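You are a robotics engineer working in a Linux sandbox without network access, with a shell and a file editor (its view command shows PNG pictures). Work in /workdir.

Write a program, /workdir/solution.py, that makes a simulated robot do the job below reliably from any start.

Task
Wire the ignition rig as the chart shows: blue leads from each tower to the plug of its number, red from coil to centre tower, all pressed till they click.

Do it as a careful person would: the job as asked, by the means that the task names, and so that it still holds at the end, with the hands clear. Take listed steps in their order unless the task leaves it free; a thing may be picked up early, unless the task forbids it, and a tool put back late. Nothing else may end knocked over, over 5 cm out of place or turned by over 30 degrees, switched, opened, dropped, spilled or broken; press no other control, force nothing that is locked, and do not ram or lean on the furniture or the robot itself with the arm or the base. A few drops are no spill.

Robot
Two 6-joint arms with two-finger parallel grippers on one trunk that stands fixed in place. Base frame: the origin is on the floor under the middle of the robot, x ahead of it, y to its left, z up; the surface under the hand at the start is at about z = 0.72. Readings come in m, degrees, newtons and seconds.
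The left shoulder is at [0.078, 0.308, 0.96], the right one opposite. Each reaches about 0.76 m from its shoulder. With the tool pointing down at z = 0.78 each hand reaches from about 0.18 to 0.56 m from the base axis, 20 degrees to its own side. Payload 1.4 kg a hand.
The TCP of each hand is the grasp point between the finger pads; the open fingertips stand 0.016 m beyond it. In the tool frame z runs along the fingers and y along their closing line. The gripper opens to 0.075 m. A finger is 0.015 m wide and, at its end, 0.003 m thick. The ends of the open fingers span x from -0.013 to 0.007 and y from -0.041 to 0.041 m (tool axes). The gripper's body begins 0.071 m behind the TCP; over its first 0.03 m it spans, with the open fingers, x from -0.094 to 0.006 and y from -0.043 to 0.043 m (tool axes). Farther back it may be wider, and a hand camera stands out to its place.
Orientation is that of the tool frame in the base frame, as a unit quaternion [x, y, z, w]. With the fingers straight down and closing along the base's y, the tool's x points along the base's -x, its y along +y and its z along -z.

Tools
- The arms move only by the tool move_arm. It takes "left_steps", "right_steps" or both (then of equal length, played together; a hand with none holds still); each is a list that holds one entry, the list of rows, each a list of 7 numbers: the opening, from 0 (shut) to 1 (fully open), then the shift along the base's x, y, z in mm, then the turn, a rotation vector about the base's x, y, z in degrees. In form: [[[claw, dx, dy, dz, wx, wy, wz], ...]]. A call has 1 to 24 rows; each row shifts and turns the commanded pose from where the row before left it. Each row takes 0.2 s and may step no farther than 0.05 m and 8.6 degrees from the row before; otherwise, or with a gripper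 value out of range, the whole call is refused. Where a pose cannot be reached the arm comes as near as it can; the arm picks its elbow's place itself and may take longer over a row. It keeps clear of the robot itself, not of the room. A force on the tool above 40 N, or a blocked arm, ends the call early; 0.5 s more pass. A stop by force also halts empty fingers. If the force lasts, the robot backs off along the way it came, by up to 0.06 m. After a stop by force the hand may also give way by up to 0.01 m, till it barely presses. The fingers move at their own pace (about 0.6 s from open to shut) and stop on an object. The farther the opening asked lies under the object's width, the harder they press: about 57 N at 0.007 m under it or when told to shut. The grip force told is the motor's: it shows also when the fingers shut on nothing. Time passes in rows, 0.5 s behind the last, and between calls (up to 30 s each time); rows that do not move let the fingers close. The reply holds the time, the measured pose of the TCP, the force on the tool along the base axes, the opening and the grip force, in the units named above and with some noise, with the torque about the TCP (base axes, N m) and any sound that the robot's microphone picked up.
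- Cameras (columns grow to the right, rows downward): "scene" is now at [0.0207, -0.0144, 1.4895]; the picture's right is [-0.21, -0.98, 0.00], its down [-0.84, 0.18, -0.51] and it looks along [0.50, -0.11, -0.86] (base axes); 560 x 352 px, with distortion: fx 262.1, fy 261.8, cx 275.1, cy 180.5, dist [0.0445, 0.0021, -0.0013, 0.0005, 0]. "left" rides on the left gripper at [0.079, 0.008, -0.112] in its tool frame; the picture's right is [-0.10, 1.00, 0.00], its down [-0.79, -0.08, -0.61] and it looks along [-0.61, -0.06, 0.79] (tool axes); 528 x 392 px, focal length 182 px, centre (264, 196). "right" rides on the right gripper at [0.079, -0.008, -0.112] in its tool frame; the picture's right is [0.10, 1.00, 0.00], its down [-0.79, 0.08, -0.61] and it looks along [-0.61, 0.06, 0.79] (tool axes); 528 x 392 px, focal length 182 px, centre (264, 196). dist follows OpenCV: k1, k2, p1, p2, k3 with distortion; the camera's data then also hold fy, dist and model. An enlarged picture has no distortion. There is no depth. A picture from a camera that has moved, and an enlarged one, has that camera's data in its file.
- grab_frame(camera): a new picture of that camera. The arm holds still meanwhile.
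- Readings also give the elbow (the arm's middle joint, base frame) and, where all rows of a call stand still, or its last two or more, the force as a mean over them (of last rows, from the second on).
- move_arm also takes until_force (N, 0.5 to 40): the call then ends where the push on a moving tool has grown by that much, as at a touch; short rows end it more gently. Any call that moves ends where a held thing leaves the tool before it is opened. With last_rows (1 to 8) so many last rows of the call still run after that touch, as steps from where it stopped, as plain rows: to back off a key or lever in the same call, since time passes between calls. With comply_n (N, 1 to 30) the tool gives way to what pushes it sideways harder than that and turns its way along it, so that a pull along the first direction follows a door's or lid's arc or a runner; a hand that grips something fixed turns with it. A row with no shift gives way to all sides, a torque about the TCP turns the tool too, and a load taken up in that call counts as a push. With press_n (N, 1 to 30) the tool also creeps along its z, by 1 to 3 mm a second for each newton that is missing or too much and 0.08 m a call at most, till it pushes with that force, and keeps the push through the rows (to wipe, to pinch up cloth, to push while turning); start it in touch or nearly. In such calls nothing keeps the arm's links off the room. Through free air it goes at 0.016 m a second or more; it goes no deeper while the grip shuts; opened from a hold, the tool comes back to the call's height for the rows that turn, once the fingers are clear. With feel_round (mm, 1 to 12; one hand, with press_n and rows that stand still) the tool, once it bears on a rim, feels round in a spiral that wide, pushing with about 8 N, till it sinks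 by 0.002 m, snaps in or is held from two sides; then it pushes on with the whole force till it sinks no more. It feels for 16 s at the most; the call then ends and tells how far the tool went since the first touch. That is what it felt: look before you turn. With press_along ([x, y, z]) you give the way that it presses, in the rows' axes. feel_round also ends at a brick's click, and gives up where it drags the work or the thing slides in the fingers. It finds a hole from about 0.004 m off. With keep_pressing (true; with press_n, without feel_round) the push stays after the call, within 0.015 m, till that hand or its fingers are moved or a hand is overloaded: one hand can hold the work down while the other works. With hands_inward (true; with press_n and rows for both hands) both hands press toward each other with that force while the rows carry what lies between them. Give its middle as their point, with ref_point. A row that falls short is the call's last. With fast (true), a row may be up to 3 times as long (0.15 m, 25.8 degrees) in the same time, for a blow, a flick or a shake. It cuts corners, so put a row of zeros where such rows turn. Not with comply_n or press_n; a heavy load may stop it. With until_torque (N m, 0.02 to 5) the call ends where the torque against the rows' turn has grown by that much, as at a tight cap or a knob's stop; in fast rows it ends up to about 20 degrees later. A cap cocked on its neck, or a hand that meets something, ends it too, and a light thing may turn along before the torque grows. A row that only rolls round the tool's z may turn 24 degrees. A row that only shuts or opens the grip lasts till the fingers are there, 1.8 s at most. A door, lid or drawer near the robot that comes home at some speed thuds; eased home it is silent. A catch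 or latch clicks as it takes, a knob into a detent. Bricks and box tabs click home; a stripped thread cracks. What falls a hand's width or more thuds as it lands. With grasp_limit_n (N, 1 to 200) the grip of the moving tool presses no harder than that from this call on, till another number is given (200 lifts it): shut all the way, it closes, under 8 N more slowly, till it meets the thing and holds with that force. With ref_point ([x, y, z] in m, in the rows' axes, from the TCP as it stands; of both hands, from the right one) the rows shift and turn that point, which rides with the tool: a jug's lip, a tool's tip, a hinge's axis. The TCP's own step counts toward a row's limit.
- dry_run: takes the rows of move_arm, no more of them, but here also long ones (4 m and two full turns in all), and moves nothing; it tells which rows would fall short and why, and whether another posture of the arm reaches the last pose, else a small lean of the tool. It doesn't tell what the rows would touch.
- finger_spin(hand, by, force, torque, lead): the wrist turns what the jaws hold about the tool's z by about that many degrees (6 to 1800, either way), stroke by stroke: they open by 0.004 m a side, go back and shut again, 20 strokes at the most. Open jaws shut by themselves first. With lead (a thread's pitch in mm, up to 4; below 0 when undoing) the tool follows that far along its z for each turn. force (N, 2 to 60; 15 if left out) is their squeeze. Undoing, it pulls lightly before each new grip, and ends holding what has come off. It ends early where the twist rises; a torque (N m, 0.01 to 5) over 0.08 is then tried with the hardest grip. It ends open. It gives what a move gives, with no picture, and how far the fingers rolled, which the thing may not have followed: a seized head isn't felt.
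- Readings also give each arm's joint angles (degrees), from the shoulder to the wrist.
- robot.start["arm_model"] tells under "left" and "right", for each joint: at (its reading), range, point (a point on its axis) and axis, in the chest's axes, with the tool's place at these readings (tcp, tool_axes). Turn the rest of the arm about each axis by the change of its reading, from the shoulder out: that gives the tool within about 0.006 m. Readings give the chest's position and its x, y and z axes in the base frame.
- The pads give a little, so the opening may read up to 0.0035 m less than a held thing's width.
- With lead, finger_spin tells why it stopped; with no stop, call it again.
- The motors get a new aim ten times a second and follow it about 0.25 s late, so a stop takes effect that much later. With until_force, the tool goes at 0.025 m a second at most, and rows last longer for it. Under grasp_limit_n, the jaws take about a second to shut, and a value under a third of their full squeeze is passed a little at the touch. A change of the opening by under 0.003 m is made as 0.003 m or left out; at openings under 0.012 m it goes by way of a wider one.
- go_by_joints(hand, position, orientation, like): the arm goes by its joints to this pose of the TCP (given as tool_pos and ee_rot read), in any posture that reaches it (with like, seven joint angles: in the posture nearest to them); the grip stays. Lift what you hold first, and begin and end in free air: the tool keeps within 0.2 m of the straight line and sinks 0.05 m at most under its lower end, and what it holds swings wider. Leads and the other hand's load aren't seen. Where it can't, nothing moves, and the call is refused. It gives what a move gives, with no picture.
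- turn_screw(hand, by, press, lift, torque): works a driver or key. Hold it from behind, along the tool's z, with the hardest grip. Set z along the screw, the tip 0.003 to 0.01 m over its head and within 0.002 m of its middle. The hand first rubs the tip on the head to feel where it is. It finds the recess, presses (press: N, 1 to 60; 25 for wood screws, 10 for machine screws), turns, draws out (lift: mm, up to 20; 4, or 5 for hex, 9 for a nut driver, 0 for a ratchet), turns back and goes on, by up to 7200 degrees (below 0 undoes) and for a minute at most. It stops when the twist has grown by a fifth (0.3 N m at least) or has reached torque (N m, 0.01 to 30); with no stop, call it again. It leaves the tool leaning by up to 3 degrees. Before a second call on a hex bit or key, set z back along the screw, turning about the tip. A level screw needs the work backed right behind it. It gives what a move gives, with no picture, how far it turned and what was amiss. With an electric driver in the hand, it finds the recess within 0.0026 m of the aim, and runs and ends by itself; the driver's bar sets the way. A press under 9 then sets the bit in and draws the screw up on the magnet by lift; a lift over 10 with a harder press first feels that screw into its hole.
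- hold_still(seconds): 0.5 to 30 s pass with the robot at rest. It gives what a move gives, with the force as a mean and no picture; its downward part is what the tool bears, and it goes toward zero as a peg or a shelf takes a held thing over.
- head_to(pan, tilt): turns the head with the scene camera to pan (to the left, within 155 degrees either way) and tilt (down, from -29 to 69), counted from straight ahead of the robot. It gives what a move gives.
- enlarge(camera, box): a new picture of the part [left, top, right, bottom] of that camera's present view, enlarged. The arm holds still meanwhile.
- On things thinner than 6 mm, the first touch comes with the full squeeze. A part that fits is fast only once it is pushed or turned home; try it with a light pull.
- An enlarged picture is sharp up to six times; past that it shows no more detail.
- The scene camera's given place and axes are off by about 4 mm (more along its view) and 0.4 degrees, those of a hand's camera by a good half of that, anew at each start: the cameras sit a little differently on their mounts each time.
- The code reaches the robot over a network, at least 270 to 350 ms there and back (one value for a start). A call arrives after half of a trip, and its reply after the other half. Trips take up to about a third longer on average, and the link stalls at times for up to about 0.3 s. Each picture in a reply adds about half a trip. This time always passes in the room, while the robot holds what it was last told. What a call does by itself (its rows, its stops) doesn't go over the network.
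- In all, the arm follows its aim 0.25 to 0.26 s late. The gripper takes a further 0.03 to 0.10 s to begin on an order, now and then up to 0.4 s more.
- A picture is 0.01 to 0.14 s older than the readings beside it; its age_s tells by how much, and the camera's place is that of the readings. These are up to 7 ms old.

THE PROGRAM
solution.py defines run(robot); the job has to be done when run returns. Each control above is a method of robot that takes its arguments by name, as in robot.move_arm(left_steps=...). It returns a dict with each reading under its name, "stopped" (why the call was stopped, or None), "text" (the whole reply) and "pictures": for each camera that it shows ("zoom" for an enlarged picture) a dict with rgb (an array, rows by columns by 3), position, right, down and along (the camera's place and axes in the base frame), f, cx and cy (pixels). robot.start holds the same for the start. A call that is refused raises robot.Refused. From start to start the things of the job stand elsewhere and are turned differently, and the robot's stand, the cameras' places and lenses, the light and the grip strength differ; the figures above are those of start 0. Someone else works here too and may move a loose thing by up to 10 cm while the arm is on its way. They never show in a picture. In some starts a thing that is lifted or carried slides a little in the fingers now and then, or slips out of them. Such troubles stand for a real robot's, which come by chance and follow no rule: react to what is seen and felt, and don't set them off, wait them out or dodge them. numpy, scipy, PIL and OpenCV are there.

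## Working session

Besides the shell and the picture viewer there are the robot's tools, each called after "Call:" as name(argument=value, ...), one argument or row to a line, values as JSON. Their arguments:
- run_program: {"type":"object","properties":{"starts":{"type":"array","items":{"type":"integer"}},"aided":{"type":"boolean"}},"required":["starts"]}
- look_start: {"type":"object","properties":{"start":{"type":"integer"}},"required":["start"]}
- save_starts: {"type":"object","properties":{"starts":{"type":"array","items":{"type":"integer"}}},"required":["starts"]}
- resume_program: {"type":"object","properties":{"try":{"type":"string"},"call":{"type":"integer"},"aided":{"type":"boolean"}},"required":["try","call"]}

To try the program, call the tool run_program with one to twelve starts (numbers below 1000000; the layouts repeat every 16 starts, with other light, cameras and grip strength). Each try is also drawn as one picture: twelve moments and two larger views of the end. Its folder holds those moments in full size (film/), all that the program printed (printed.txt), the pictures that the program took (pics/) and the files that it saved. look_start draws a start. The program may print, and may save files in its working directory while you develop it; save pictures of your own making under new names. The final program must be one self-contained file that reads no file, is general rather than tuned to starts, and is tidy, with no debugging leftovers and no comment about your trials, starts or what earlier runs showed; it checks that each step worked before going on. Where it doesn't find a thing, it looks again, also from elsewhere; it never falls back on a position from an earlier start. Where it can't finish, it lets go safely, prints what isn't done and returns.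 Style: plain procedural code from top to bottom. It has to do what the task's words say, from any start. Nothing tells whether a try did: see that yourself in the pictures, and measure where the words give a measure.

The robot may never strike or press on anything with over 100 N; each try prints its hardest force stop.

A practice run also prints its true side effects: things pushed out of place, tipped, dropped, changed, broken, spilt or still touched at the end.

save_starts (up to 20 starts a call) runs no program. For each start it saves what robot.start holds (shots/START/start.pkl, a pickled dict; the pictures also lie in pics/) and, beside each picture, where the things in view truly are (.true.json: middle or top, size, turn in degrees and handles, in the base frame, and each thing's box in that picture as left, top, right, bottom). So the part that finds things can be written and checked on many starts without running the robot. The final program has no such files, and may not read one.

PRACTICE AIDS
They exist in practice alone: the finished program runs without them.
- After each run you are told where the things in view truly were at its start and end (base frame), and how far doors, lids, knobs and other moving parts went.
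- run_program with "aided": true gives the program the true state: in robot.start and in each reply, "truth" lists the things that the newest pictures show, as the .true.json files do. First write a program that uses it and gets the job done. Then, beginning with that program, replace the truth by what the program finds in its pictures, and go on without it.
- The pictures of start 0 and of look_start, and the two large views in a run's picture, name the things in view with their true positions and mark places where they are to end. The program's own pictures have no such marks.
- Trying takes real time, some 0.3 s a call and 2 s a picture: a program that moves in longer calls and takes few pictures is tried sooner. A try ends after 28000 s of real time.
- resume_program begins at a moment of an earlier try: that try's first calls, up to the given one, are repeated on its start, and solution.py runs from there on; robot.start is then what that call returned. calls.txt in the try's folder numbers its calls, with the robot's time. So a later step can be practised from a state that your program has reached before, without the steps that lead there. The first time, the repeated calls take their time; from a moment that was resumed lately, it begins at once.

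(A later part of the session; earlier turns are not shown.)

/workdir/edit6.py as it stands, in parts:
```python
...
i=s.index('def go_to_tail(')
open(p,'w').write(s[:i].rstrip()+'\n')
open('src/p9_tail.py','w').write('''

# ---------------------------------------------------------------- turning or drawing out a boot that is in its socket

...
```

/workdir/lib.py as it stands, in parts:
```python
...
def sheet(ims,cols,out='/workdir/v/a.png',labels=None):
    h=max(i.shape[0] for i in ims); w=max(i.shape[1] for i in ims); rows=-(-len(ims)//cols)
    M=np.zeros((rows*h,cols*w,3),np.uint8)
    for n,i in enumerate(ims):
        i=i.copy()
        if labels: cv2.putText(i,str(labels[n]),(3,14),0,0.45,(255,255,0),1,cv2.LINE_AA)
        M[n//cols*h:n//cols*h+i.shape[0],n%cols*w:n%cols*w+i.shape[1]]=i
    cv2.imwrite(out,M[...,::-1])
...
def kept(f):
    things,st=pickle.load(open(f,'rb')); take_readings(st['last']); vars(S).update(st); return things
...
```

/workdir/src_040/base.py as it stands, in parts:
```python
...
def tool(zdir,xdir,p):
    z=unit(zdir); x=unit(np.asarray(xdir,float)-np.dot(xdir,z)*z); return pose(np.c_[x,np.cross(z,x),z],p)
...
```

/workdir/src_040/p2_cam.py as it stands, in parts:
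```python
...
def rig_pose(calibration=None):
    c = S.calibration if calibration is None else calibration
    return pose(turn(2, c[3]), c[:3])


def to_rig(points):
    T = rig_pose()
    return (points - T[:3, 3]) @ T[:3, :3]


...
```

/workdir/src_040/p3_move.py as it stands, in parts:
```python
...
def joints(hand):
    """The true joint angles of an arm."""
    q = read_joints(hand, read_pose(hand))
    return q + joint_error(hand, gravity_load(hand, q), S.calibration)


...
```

```bash
cd /workdir; cat src/p7_plan.py
```

```text
# ---------------------------------------------------------------- planning how the boots go in
# A grip is the tool's pose in the frame of the boot whose tail it holds.

GRIP_POINT = np.array([-0.0165, 0.0, -0.0045])
RELEASE_OPENING = 0.02
STIFFNESS = np.array([300.0, 300.0, 300.0, 11.0, 10.0, 9.0])  # of the joints, N m per radian
HEADINGS = np.radians(np.arange(-180, 180, 10))
LEANS, TILTS = (a.ravel() for a in np.meshgrid(np.radians(np.r_[-160:-60:20, -60:61:10, 80:181:20]), np.radians([-15, 0, 10, 20, 30])))
REGRIP_COST = 4.0
PAD = pose(np.eye(3), [-0.001, 0.0, 0.006])  # where the tail lies between the fingers
GRIPS = (pose(turn(0, LEANS) @ turn(1, -TILTS), GRIP_POINT - np.outer(0.003 * np.abs(TILTS) + 0.0017 * np.abs(np.sin(LEANS)), [1, 0, 0]))
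         @ inverse(PAD))


def seated(name, angle):
    """Pose of a boot that is home in a socket, with its tail heading that way."""
    return frame(-UP, -heading(np.asarray(angle, float)), socket_place(name) + BARREL_BASE * UP)


def yielding(hand, q, point):
    """How far the joints must be aimed beyond q for each newton that a point of the tool is to push along x, y and z."""
    T = forward(hand, q[..., None, :] + 1e-4 * np.eye(7, 6))
    places = dot(T[..., :3, :3], point[..., None, None, :]) + T[..., :3, 3]
    return (places[..., :6, :] - places[..., 6:, :]) / 1e-4 / STIFFNESS[:, None]


def pressing_costs(hand, T, point, width):
    """How awkward it is for a hand to press down with a point of its tool at the poses T."""
    q, point = joints_for(hand, T), np.broadcast_to(point, T.shape[:-2] + (3,))
    room = np.minimum(joint_room(hand, q), joint_room(hand, joints_for(hand, shifted(T, 0.04 * UP))))
    room = np.minimum(np.minimum(room, joint_room(hand, q - 25 * yielding(hand, q, point)[..., 2]) + 0.05), np.nan_to_num(q[..., 2]) - 0.38)
    good, cost = room > 0.06, np.full(room.shape, 99.0)
    if good.any():
        gaps = room_gaps(hand, q[good], width)
        body, fingers = gaps[:, 2 * len(FINGER_BALLS):].min(1), gaps[:, :2 * len(FINGER_BALLS)].min(1)
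        strut = unit(point[good] + TCP_FROM_WRIST + [0, 0, 0.04])
        cost[good] = (12 * np.maximum(0.3 - room[good], 0) ** 2 + 12 * np.maximum(1.05 - q[good][:, 2], 0) ** 2
                      + 2.5 * (1 + dot(T[good][:, 2, :3], strut))
                      + 100 * np.maximum(0.025 - body, 0) + 250 * np.maximum(0.004 - fingers, 0)
                      + 99 * ((body < 0.006) | (fingers < -0.002))
                      + 25 * np.maximum(0.008 - strand_gap(hand, q[good], width), 0))
    return cost


def seating_costs(hand, name, grips):
    """For each grip and heading of the tail, how awkward it is for the hand to put a boot into a socket."""
    boots = seated(name, HEADINGS)
    slant = np.arccos(unit(PIN_TIP - (grips @ mount(hand))[:, :3, 3])[:, 2:])  # seen from straight above, the boot hides its pin
    return (pressing_costs(hand, boots @ grips[:, None], carry(inverse(grips), PIN_TIP)[:, None], RELEASE_OPENING)
            + 80 * np.maximum(0.6 - slant, 0) ** 2 + 15 * np.maximum(slant - 0.95, 0) ** 2)


def tail_costs(name):
    """For each heading, how near the tail of a boot in a socket comes to the things about it."""
    gap = bench_distance(carry(seated(name, HEADINGS), TAIL_END - np.outer([0, 0.009, 0.018, 0.027], [1, 0, 0]))).min(1)
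    return 120 * np.maximum(0.014 - gap, 0) + 30 * (gap < 0.008)


def loop_shapes(names):
    """For each pair of tail headings, the curve that a lead's cable would roughly take, seen from above."""
    ways = heading(HEADINGS)[:, :2]
    a, b = (socket_place(name)[:2] - TAIL_END[0] * ways for name in names)
    t = np.linspace(0, 1, 25)[:, None]
    chord = (1 - t) ** 2 * (1 + 2 * t) * a[:, None, None] + t ** 2 * (3 - 2 * t) * b[:, None]
    bulge = t * (1 - t) ** 2 * ways[:, None, None] + t ** 2 * (1 - t) * ways[:, None]
    size = np.full(chord.shape[:2] + (1, 1), 0.3)
    for _ in range(8):
        length = norm(np.diff(chord + size * bulge, axis=2)).sum(2)
        size = np.clip(size + 1.5 * (0.87 * CABLE_LENGTH - length)[..., None, None], 0.05, 1.2)
    return chord + size * bulge


def loop_costs(names):
    """For each pair of tail headings, how sharply the cable bends and how near it comes to free sockets and loose leads."""
    curves = loop_shapes(names)
    steps = np.diff(curves, axis=2)
    bends = np.arccos(np.clip(dot(unit(steps[:, :, 1:]), unit(steps[:, :, :-1])), -1, 1))
    cost = 0.004 * np.minimum(bends ** 2 / np.maximum(norm(steps[:, :, 1:]), 0.008), 150).sum(2)
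    cost = cost + tail_costs(names[0])[:, None] + tail_costs(names[1])
    for name in SOCKETS:
        if name not in S.plugged:
            part = {names[0]: slice(8, None), names[1]: slice(-8)}.get(name, slice(None))
            nearest = norm(curves[:, :, part] - socket_place(name)[:2]).min(2)
            cost = cost + 2.0 * np.exp(-(nearest / 0.028) ** 2)
    loose = S.loose[np.abs(to_rig(S.loose)[:, 1]) > 0.16, :2]
    return cost + 0.2 * np.exp(-(cKDTree(loose).query(curves)[0] / 0.02) ** 2).sum(2).clip(max=5)


def make_plan(names, colour):
    """Costs of all the ways to put in one lead, for both ways to share its sockets out between the hands.

    What has failed before with this lead is remembered.
    """
    plan = S.plans.setdefault(names, SimpleNamespace(
        names=names, colour=colour, shares=[dict(zip(SIDE, pair)) for pair in (names, names[::-1])],
        failed={name: np.zeros(len(HEADINGS)) for name in names}, clearings=0, given_up=0, regrips=0, covered=0, barred=0))
    plan.seating = {hand: np.array([seating_costs(hand, share[hand], GRIPS) for share in plan.shares]) for hand in SIDE}
    loop, leftward = loop_costs(names), socket_place(names[1])[1] - socket_place(names[0])[1]
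    plan.loop = np.array([loop + 10 * max(leftward, 0), loop.T + 10 * max(-leftward, 0)])
    return plan


def off_heading(angle):
    """How far each of the headings is from an angle."""
    return np.abs((HEADINGS - angle + np.pi) % (2 * np.pi) - np.pi)


def tail_heading(B):
    return np.arctan2(-B[1, 0], -B[0, 0])


def hand_costs(plan, hand):
    """For each share and heading of the tail, the cost of a hand's part: with the grip that it has, and with a new one."""
    costs = np.full((2, 2, len(HEADINGS)), 99.0)
    for k, share in enumerate(plan.shares):
        name = share[hand]
        if name in S.plugged:
            costs[0, k] *= (off_heading(tail_heading(S.plugged[name])) > 0.09) | (hand in S.held)
            continue
        if hand in S.held:
            costs[0, k] = plan.failed[name] + seating_costs(hand, name, inverse(S.held[hand])[None])[0]
        again = (REGRIP_COST + 1.5 * plan.regrips) * (hand in S.held)
        costs[1, k] = 0.5 * plan.failed[name] + plan.seating[hand][k].min(0) + again
    return costs


def heading_costs(plan):
    """Cost for each share and each pair of tail headings (left, right)."""
    return plan.loop + hand_costs(plan, "left").min(0)[:, :, None] + hand_costs(plan, "right").min(0)[:, None]


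def best_seating(plan):
    """The cheapest way to go on: its cost, and for each hand the socket, the tail's heading and whether it must grip anew."""
    cost = heading_costs(plan)
    k, *ways = index = np.unravel_index(cost.argmin(), cost.shape)
    return SimpleNamespace(cost=cost.min(), index=index, sockets=plan.shares[k], angles=dict(zip(SIDE, HEADINGS[ways])),
                           anew=[hand for hand, way in zip(SIDE, ways) if hand in S.held and hand_costs(plan, hand)[:, k, way].argmin()])


def grip_costs(plan, hand, most=REGRIP_COST):
    """For each of the grips that a hand may take, how much more than the best one it costs to go on with."""
    own = hand_costs(plan, hand)
    others = heading_costs(plan).min(2 if hand == "left" else 1) - own.min(0) + own[1] - plan.seating[hand].min(1)
    cost = (plan.seating[hand] + others[:, None]).min((0, 2)).reshape(len(set(TILTS)), -1)
    cost = np.minimum(cost - cost.min(), most)
    cost = (0.5 * cost + 0.5 * ndimage.uniform_filter(cost, 3, mode="nearest")).ravel() + 2 * (TILTS - 0.2) ** 2
    cost = cost + 0.7 * np.maximum(np.abs(LEANS) - 1.3, 0)
    return cost - cost.min()
```

```bash
cd /workdir; cat > t135.py <<'E'
from lib import *
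ims=[];lab=[]
for f in sorted(glob.glob('runs/040_start85/keep_15[5-9]*_patch.pkl'))[-1:]+['runs/040_start85/keep_1718_patch.pkl']:
    th=kept(f); ims.append(th[0].rgb); lab.append(f[-14:]); print(rig_pose()[:3,3], np.degrees(np.arctan2(rig_pose()[1,0],rig_pose()[0,0])))
th=kept('runs/040_start85/keep_1715_cling.pkl'); ims.append(th[0][0].rgb); lab.append('cling')
print('tool',to_rig(tool('right')[:3,3]), tool('right')[:3,:3], np.degrees(joints('right')))
th=kept('runs/040_start85/keep_1705_hand.pkl')
print('tool',to_rig(tool('right')[:3,3]), tool('right')[:3,:3], np.degrees(joints('right')))
for v in th[0]: ims.append(v.rgb); lab.append('1705')
ims=[cv2.resize(i,None,fx=560/i.shape[1],fy=560/i.shape[1]) for i in ims]
sheet(ims,3,labels=lab)
E
python3 t135.py
```

```text
[ 0.434  -0.0771 -0.0037] 0.8001998370427535
[ 0.434  -0.0771 -0.0038] 0.8027808699671946
tool [ 0.0034 -0.0243  1.2032] [[ 0.73   -0.5049  0.4606]
 [-0.6834 -0.5298  0.5024]
 [-0.0096 -0.6815 -0.7318]] [  28.3589    8.4111   57.1467   73.097    77.097  -103.4285]
tool [-0.031   0.1516  1.2408] [[-0.8392  0.2694  0.4725]
 [ 0.4829 -0.0307  0.8751]
 [ 0.2503  0.9625 -0.1043]] [ 34.7138   4.3275  92.8869  -0.5039  63.2368 101.5419]
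```

View /workdir/v/a.png

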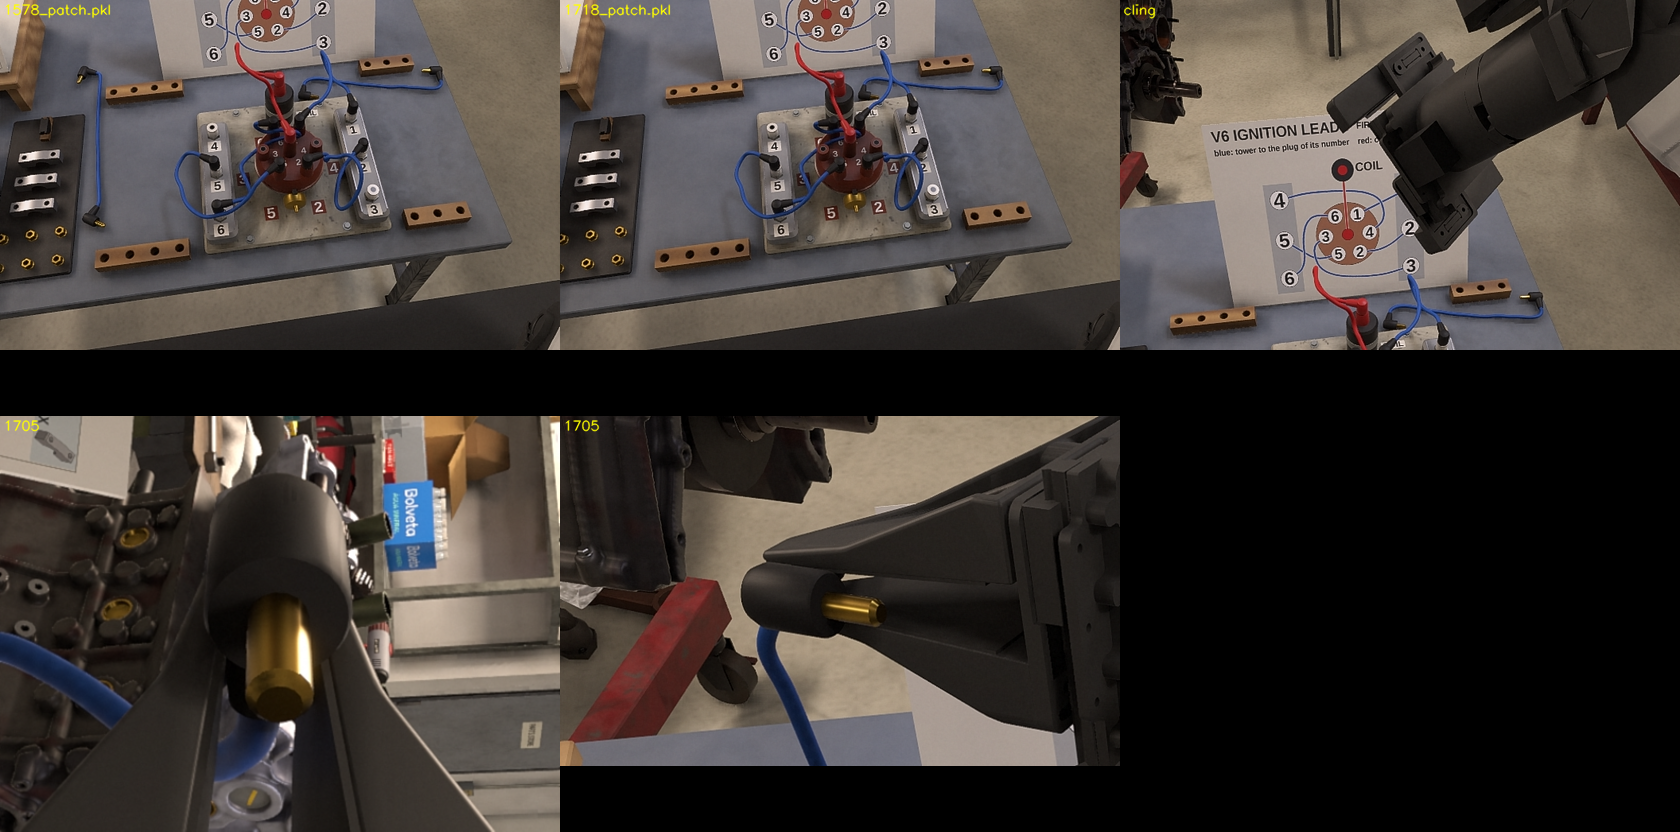

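```bash
cd /workdir; for r in 039 040; do for d in runs/${r}_start*; do echo -n "${d#runs/}: "; grep -E "lay down|thud" $d/log.txt | sed -E 's/ cpu[0-9]*\]/]/; s/ +/ /g' | cut -c1-70 | tr '\n' '|'; echo; done; done; grep -c -E "CRASH" runs/040_start*/log.txt | tr '\n' ' '; grep -E "goal refused|make room|no rest|leant" runs/040_start*/log.txt | sed -E 's/runs.040_start//; s/.log.txt//; s/ cpu[0-9]*\]/]/' | cut -c1-150
```

```text
039_start72: [1648 3116s] {heard: thud}|
039_start73: [550 1118s] lay down left [0.06 0.22 0.79] 54.0 228.0 0.034|[581 1189s] {heard: thud}|[1006 2062s] lay down right [ 0.08 -0.2 0.79] 104.0 128.0 0.036|[1248 2552s] {heard: thud}|
039_start74: [112 296s] lay down left [0.05 0.22 0.78] 56.0 97.0 0.03|[193 486s] lay down right [0.06 0.23 0.78] 67.0 95.0 0.036|[282 690s] lay down right [0.06 0.22 0.79] 60.0 96.0 0.035|[422 1007s] lay down right [0.08 0.22 0.79] 72.0 124.0 0.031|[507 1204s] lay down left [0.06 0.22 0.78] 56.0 123.0 0.035|[851 1890s] {the right forearm leant on something, up to 14 N: , heard|[869 1942s] lay down right [ 0.05 -0.21 0.77] 3.0 184.0 0.031|[1366 3106s] lay down left [0.06 0.23 0.78] 124.0 135.0 0.03|[1449 3317s] lay down right [ 0.06 -0.22 0.78] 47.0 119.0 0.034|[1971 4329s] lay down right [0.04 0.22 0.79] 0.0 73.0 0.014|
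039_start75: 
039_start76: [928 1798s] lay down left [0.06 0.22 0.78] 9.0 40.0 0.033|[1031 2038s] lay down right [ 0.05 -0.21 0.77] 22.0 62.0 0.03|[1236 2486s] lay down right [ 0.05 -0.2 0.77] 73.0 77.0 0.029|[1603 3195s] {heard: pop, thud, thud, thud}|
039_start77: [727 1264s] {heard: thud}|[1938 3378s] {heard: thud}|
039_start78: [1417 2656s] {heard: thud}|[1528 2861s] lay down right [ 0.05 -0.22 0.77] 79.0 100.0 0.035|
039_start79: 
039_start80: 
039_start81: [80 187s] lay down left [0.06 0.25 0.78] 128.0 197.0 0.03|[762 1586s] lay down left [0.07 0.25 0.78] 84.0 164.0 0.037|[804 1683s] {heard: thud}|
039_start82: [446 849s] {heard: thud}|[457 875s] lay down left [0.07 0.23 0.78] 16.0 88.0 0.033|[900 1752s] {heard: thud, thud}|[1011 1946s] {heard: thud}|[1087 2090s] {heard: thud}|[1089 2095s] lay down right [ 0.08 -0.21 0.78] 59.0 70.0 0.032|[1598 3273s] {heard: thud}|[1648 3359s] lay down left [0.06 0.24 0.78] 1.0 12.0 0.03|[1670 3412s] {heard: thud, thud}|
039_start83: [104 235s] lay down right [0.06 0.22 0.79] 96.0 159.0 0.033|[1219 2102s] {heard: thud}|[1945 3458s] {heard: thud}|
040_start84: [382 870s] lay down right [ 0.05 -0.21 0.79] 82.0 82.0 -0.016|[1192 2551s] lay down left [0.08 0.22 0.77] 0.0 81.0 0.014|[1834 3817s] {heard: thud}|
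040_start85: [1247 2438s] lay down left [0.07 0.23 0.79] 16.0 27.0 0.032|[1308 2609s] lay down left [0.09 0.24 0.8 ] 50.0 73.0 0.041|[1705 3418s] lay down right [ 0.07 -0.2 0.8 ] 12.0 19.0 0.034|[1713 3458s] {heard: thud, thud, thud}|
040_start86: 
040_start87: [212 564s] lay down left [0.05 0.22 0.78] 184.0 223.0 0.038|
040_start88: [1656 3188s] lay down right [ 0.05 -0.22 0.79] 9.0 25.0 0.038|
040_start89: [809 1606s] lay down right [ 0.05 -0.22 0.77] 124.0 126.0 0.033|[869 1781s] lay down right [ 0.05 -0.21 0.77] 136.0 139.0 0.031|[1175 2427s] lay down right [ 0.06 -0.21 0.79] 99.0 106.0 0.03|
040_start90: [105 282s] lay down left [0.09 0.22 0.78] 66.0 128.0 0.03|[174 450s] lay down left [0.07 0.22 0.77] 65.0 130.0 0.038|
040_start91: [409 811s] {heard: thud}|[2149 3732s] {heard: thud}|
040_start92: [918 1777s] {heard: thud}|
040_start93: 
040_start94: 
040_start95: 
runs/040_start84/log.txt:0 runs/040_start85/log.txt:0 runs/040_start86/log.txt:0 runs/040_start87/log.txt:0 runs/040_start88/log.txt:0 runs/040_start89/log.txt:0 runs/040_start90/log.txt:0 runs/040_start91/log.txt:0 runs/040_start92/log.txt:0 runs/040_start93/log.txt:0 runs/040_start94/log.txt:0 runs/040_start95/log.txt:0 86:[88 208s] {the left forearm leant on something, up to 4 N: }
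86:[89 210s] {the left forearm leant on something, up to 4 N: }
86:[90 211s] {the left forearm leant on something, up to 4 N: }
86:[91 212s] {the left forearm leant on something, up to 4 N: }
86:[94 214s] {the left forearm leant on something, up to 4 N: }
86:[95 215s] {the left forearm leant on something, up to 4 N: }
86:[96 217s] {the left forearm leant on something, up to 4 N: }
90:[393 863s]    goal refused 0.24447380413544992 nan
92:[563 1132s] make room
92:[666 1318s] make room
93:[1097 2314s]    goal refused 0.08660094777603973 -0.011051071292629937
93:[1097 2314s]    goal refused 0.08660094777603973 -0.011051071292629937
93:[1097 2314s]    goal refused 0.08660094777603973 -0.011051071292629937
```

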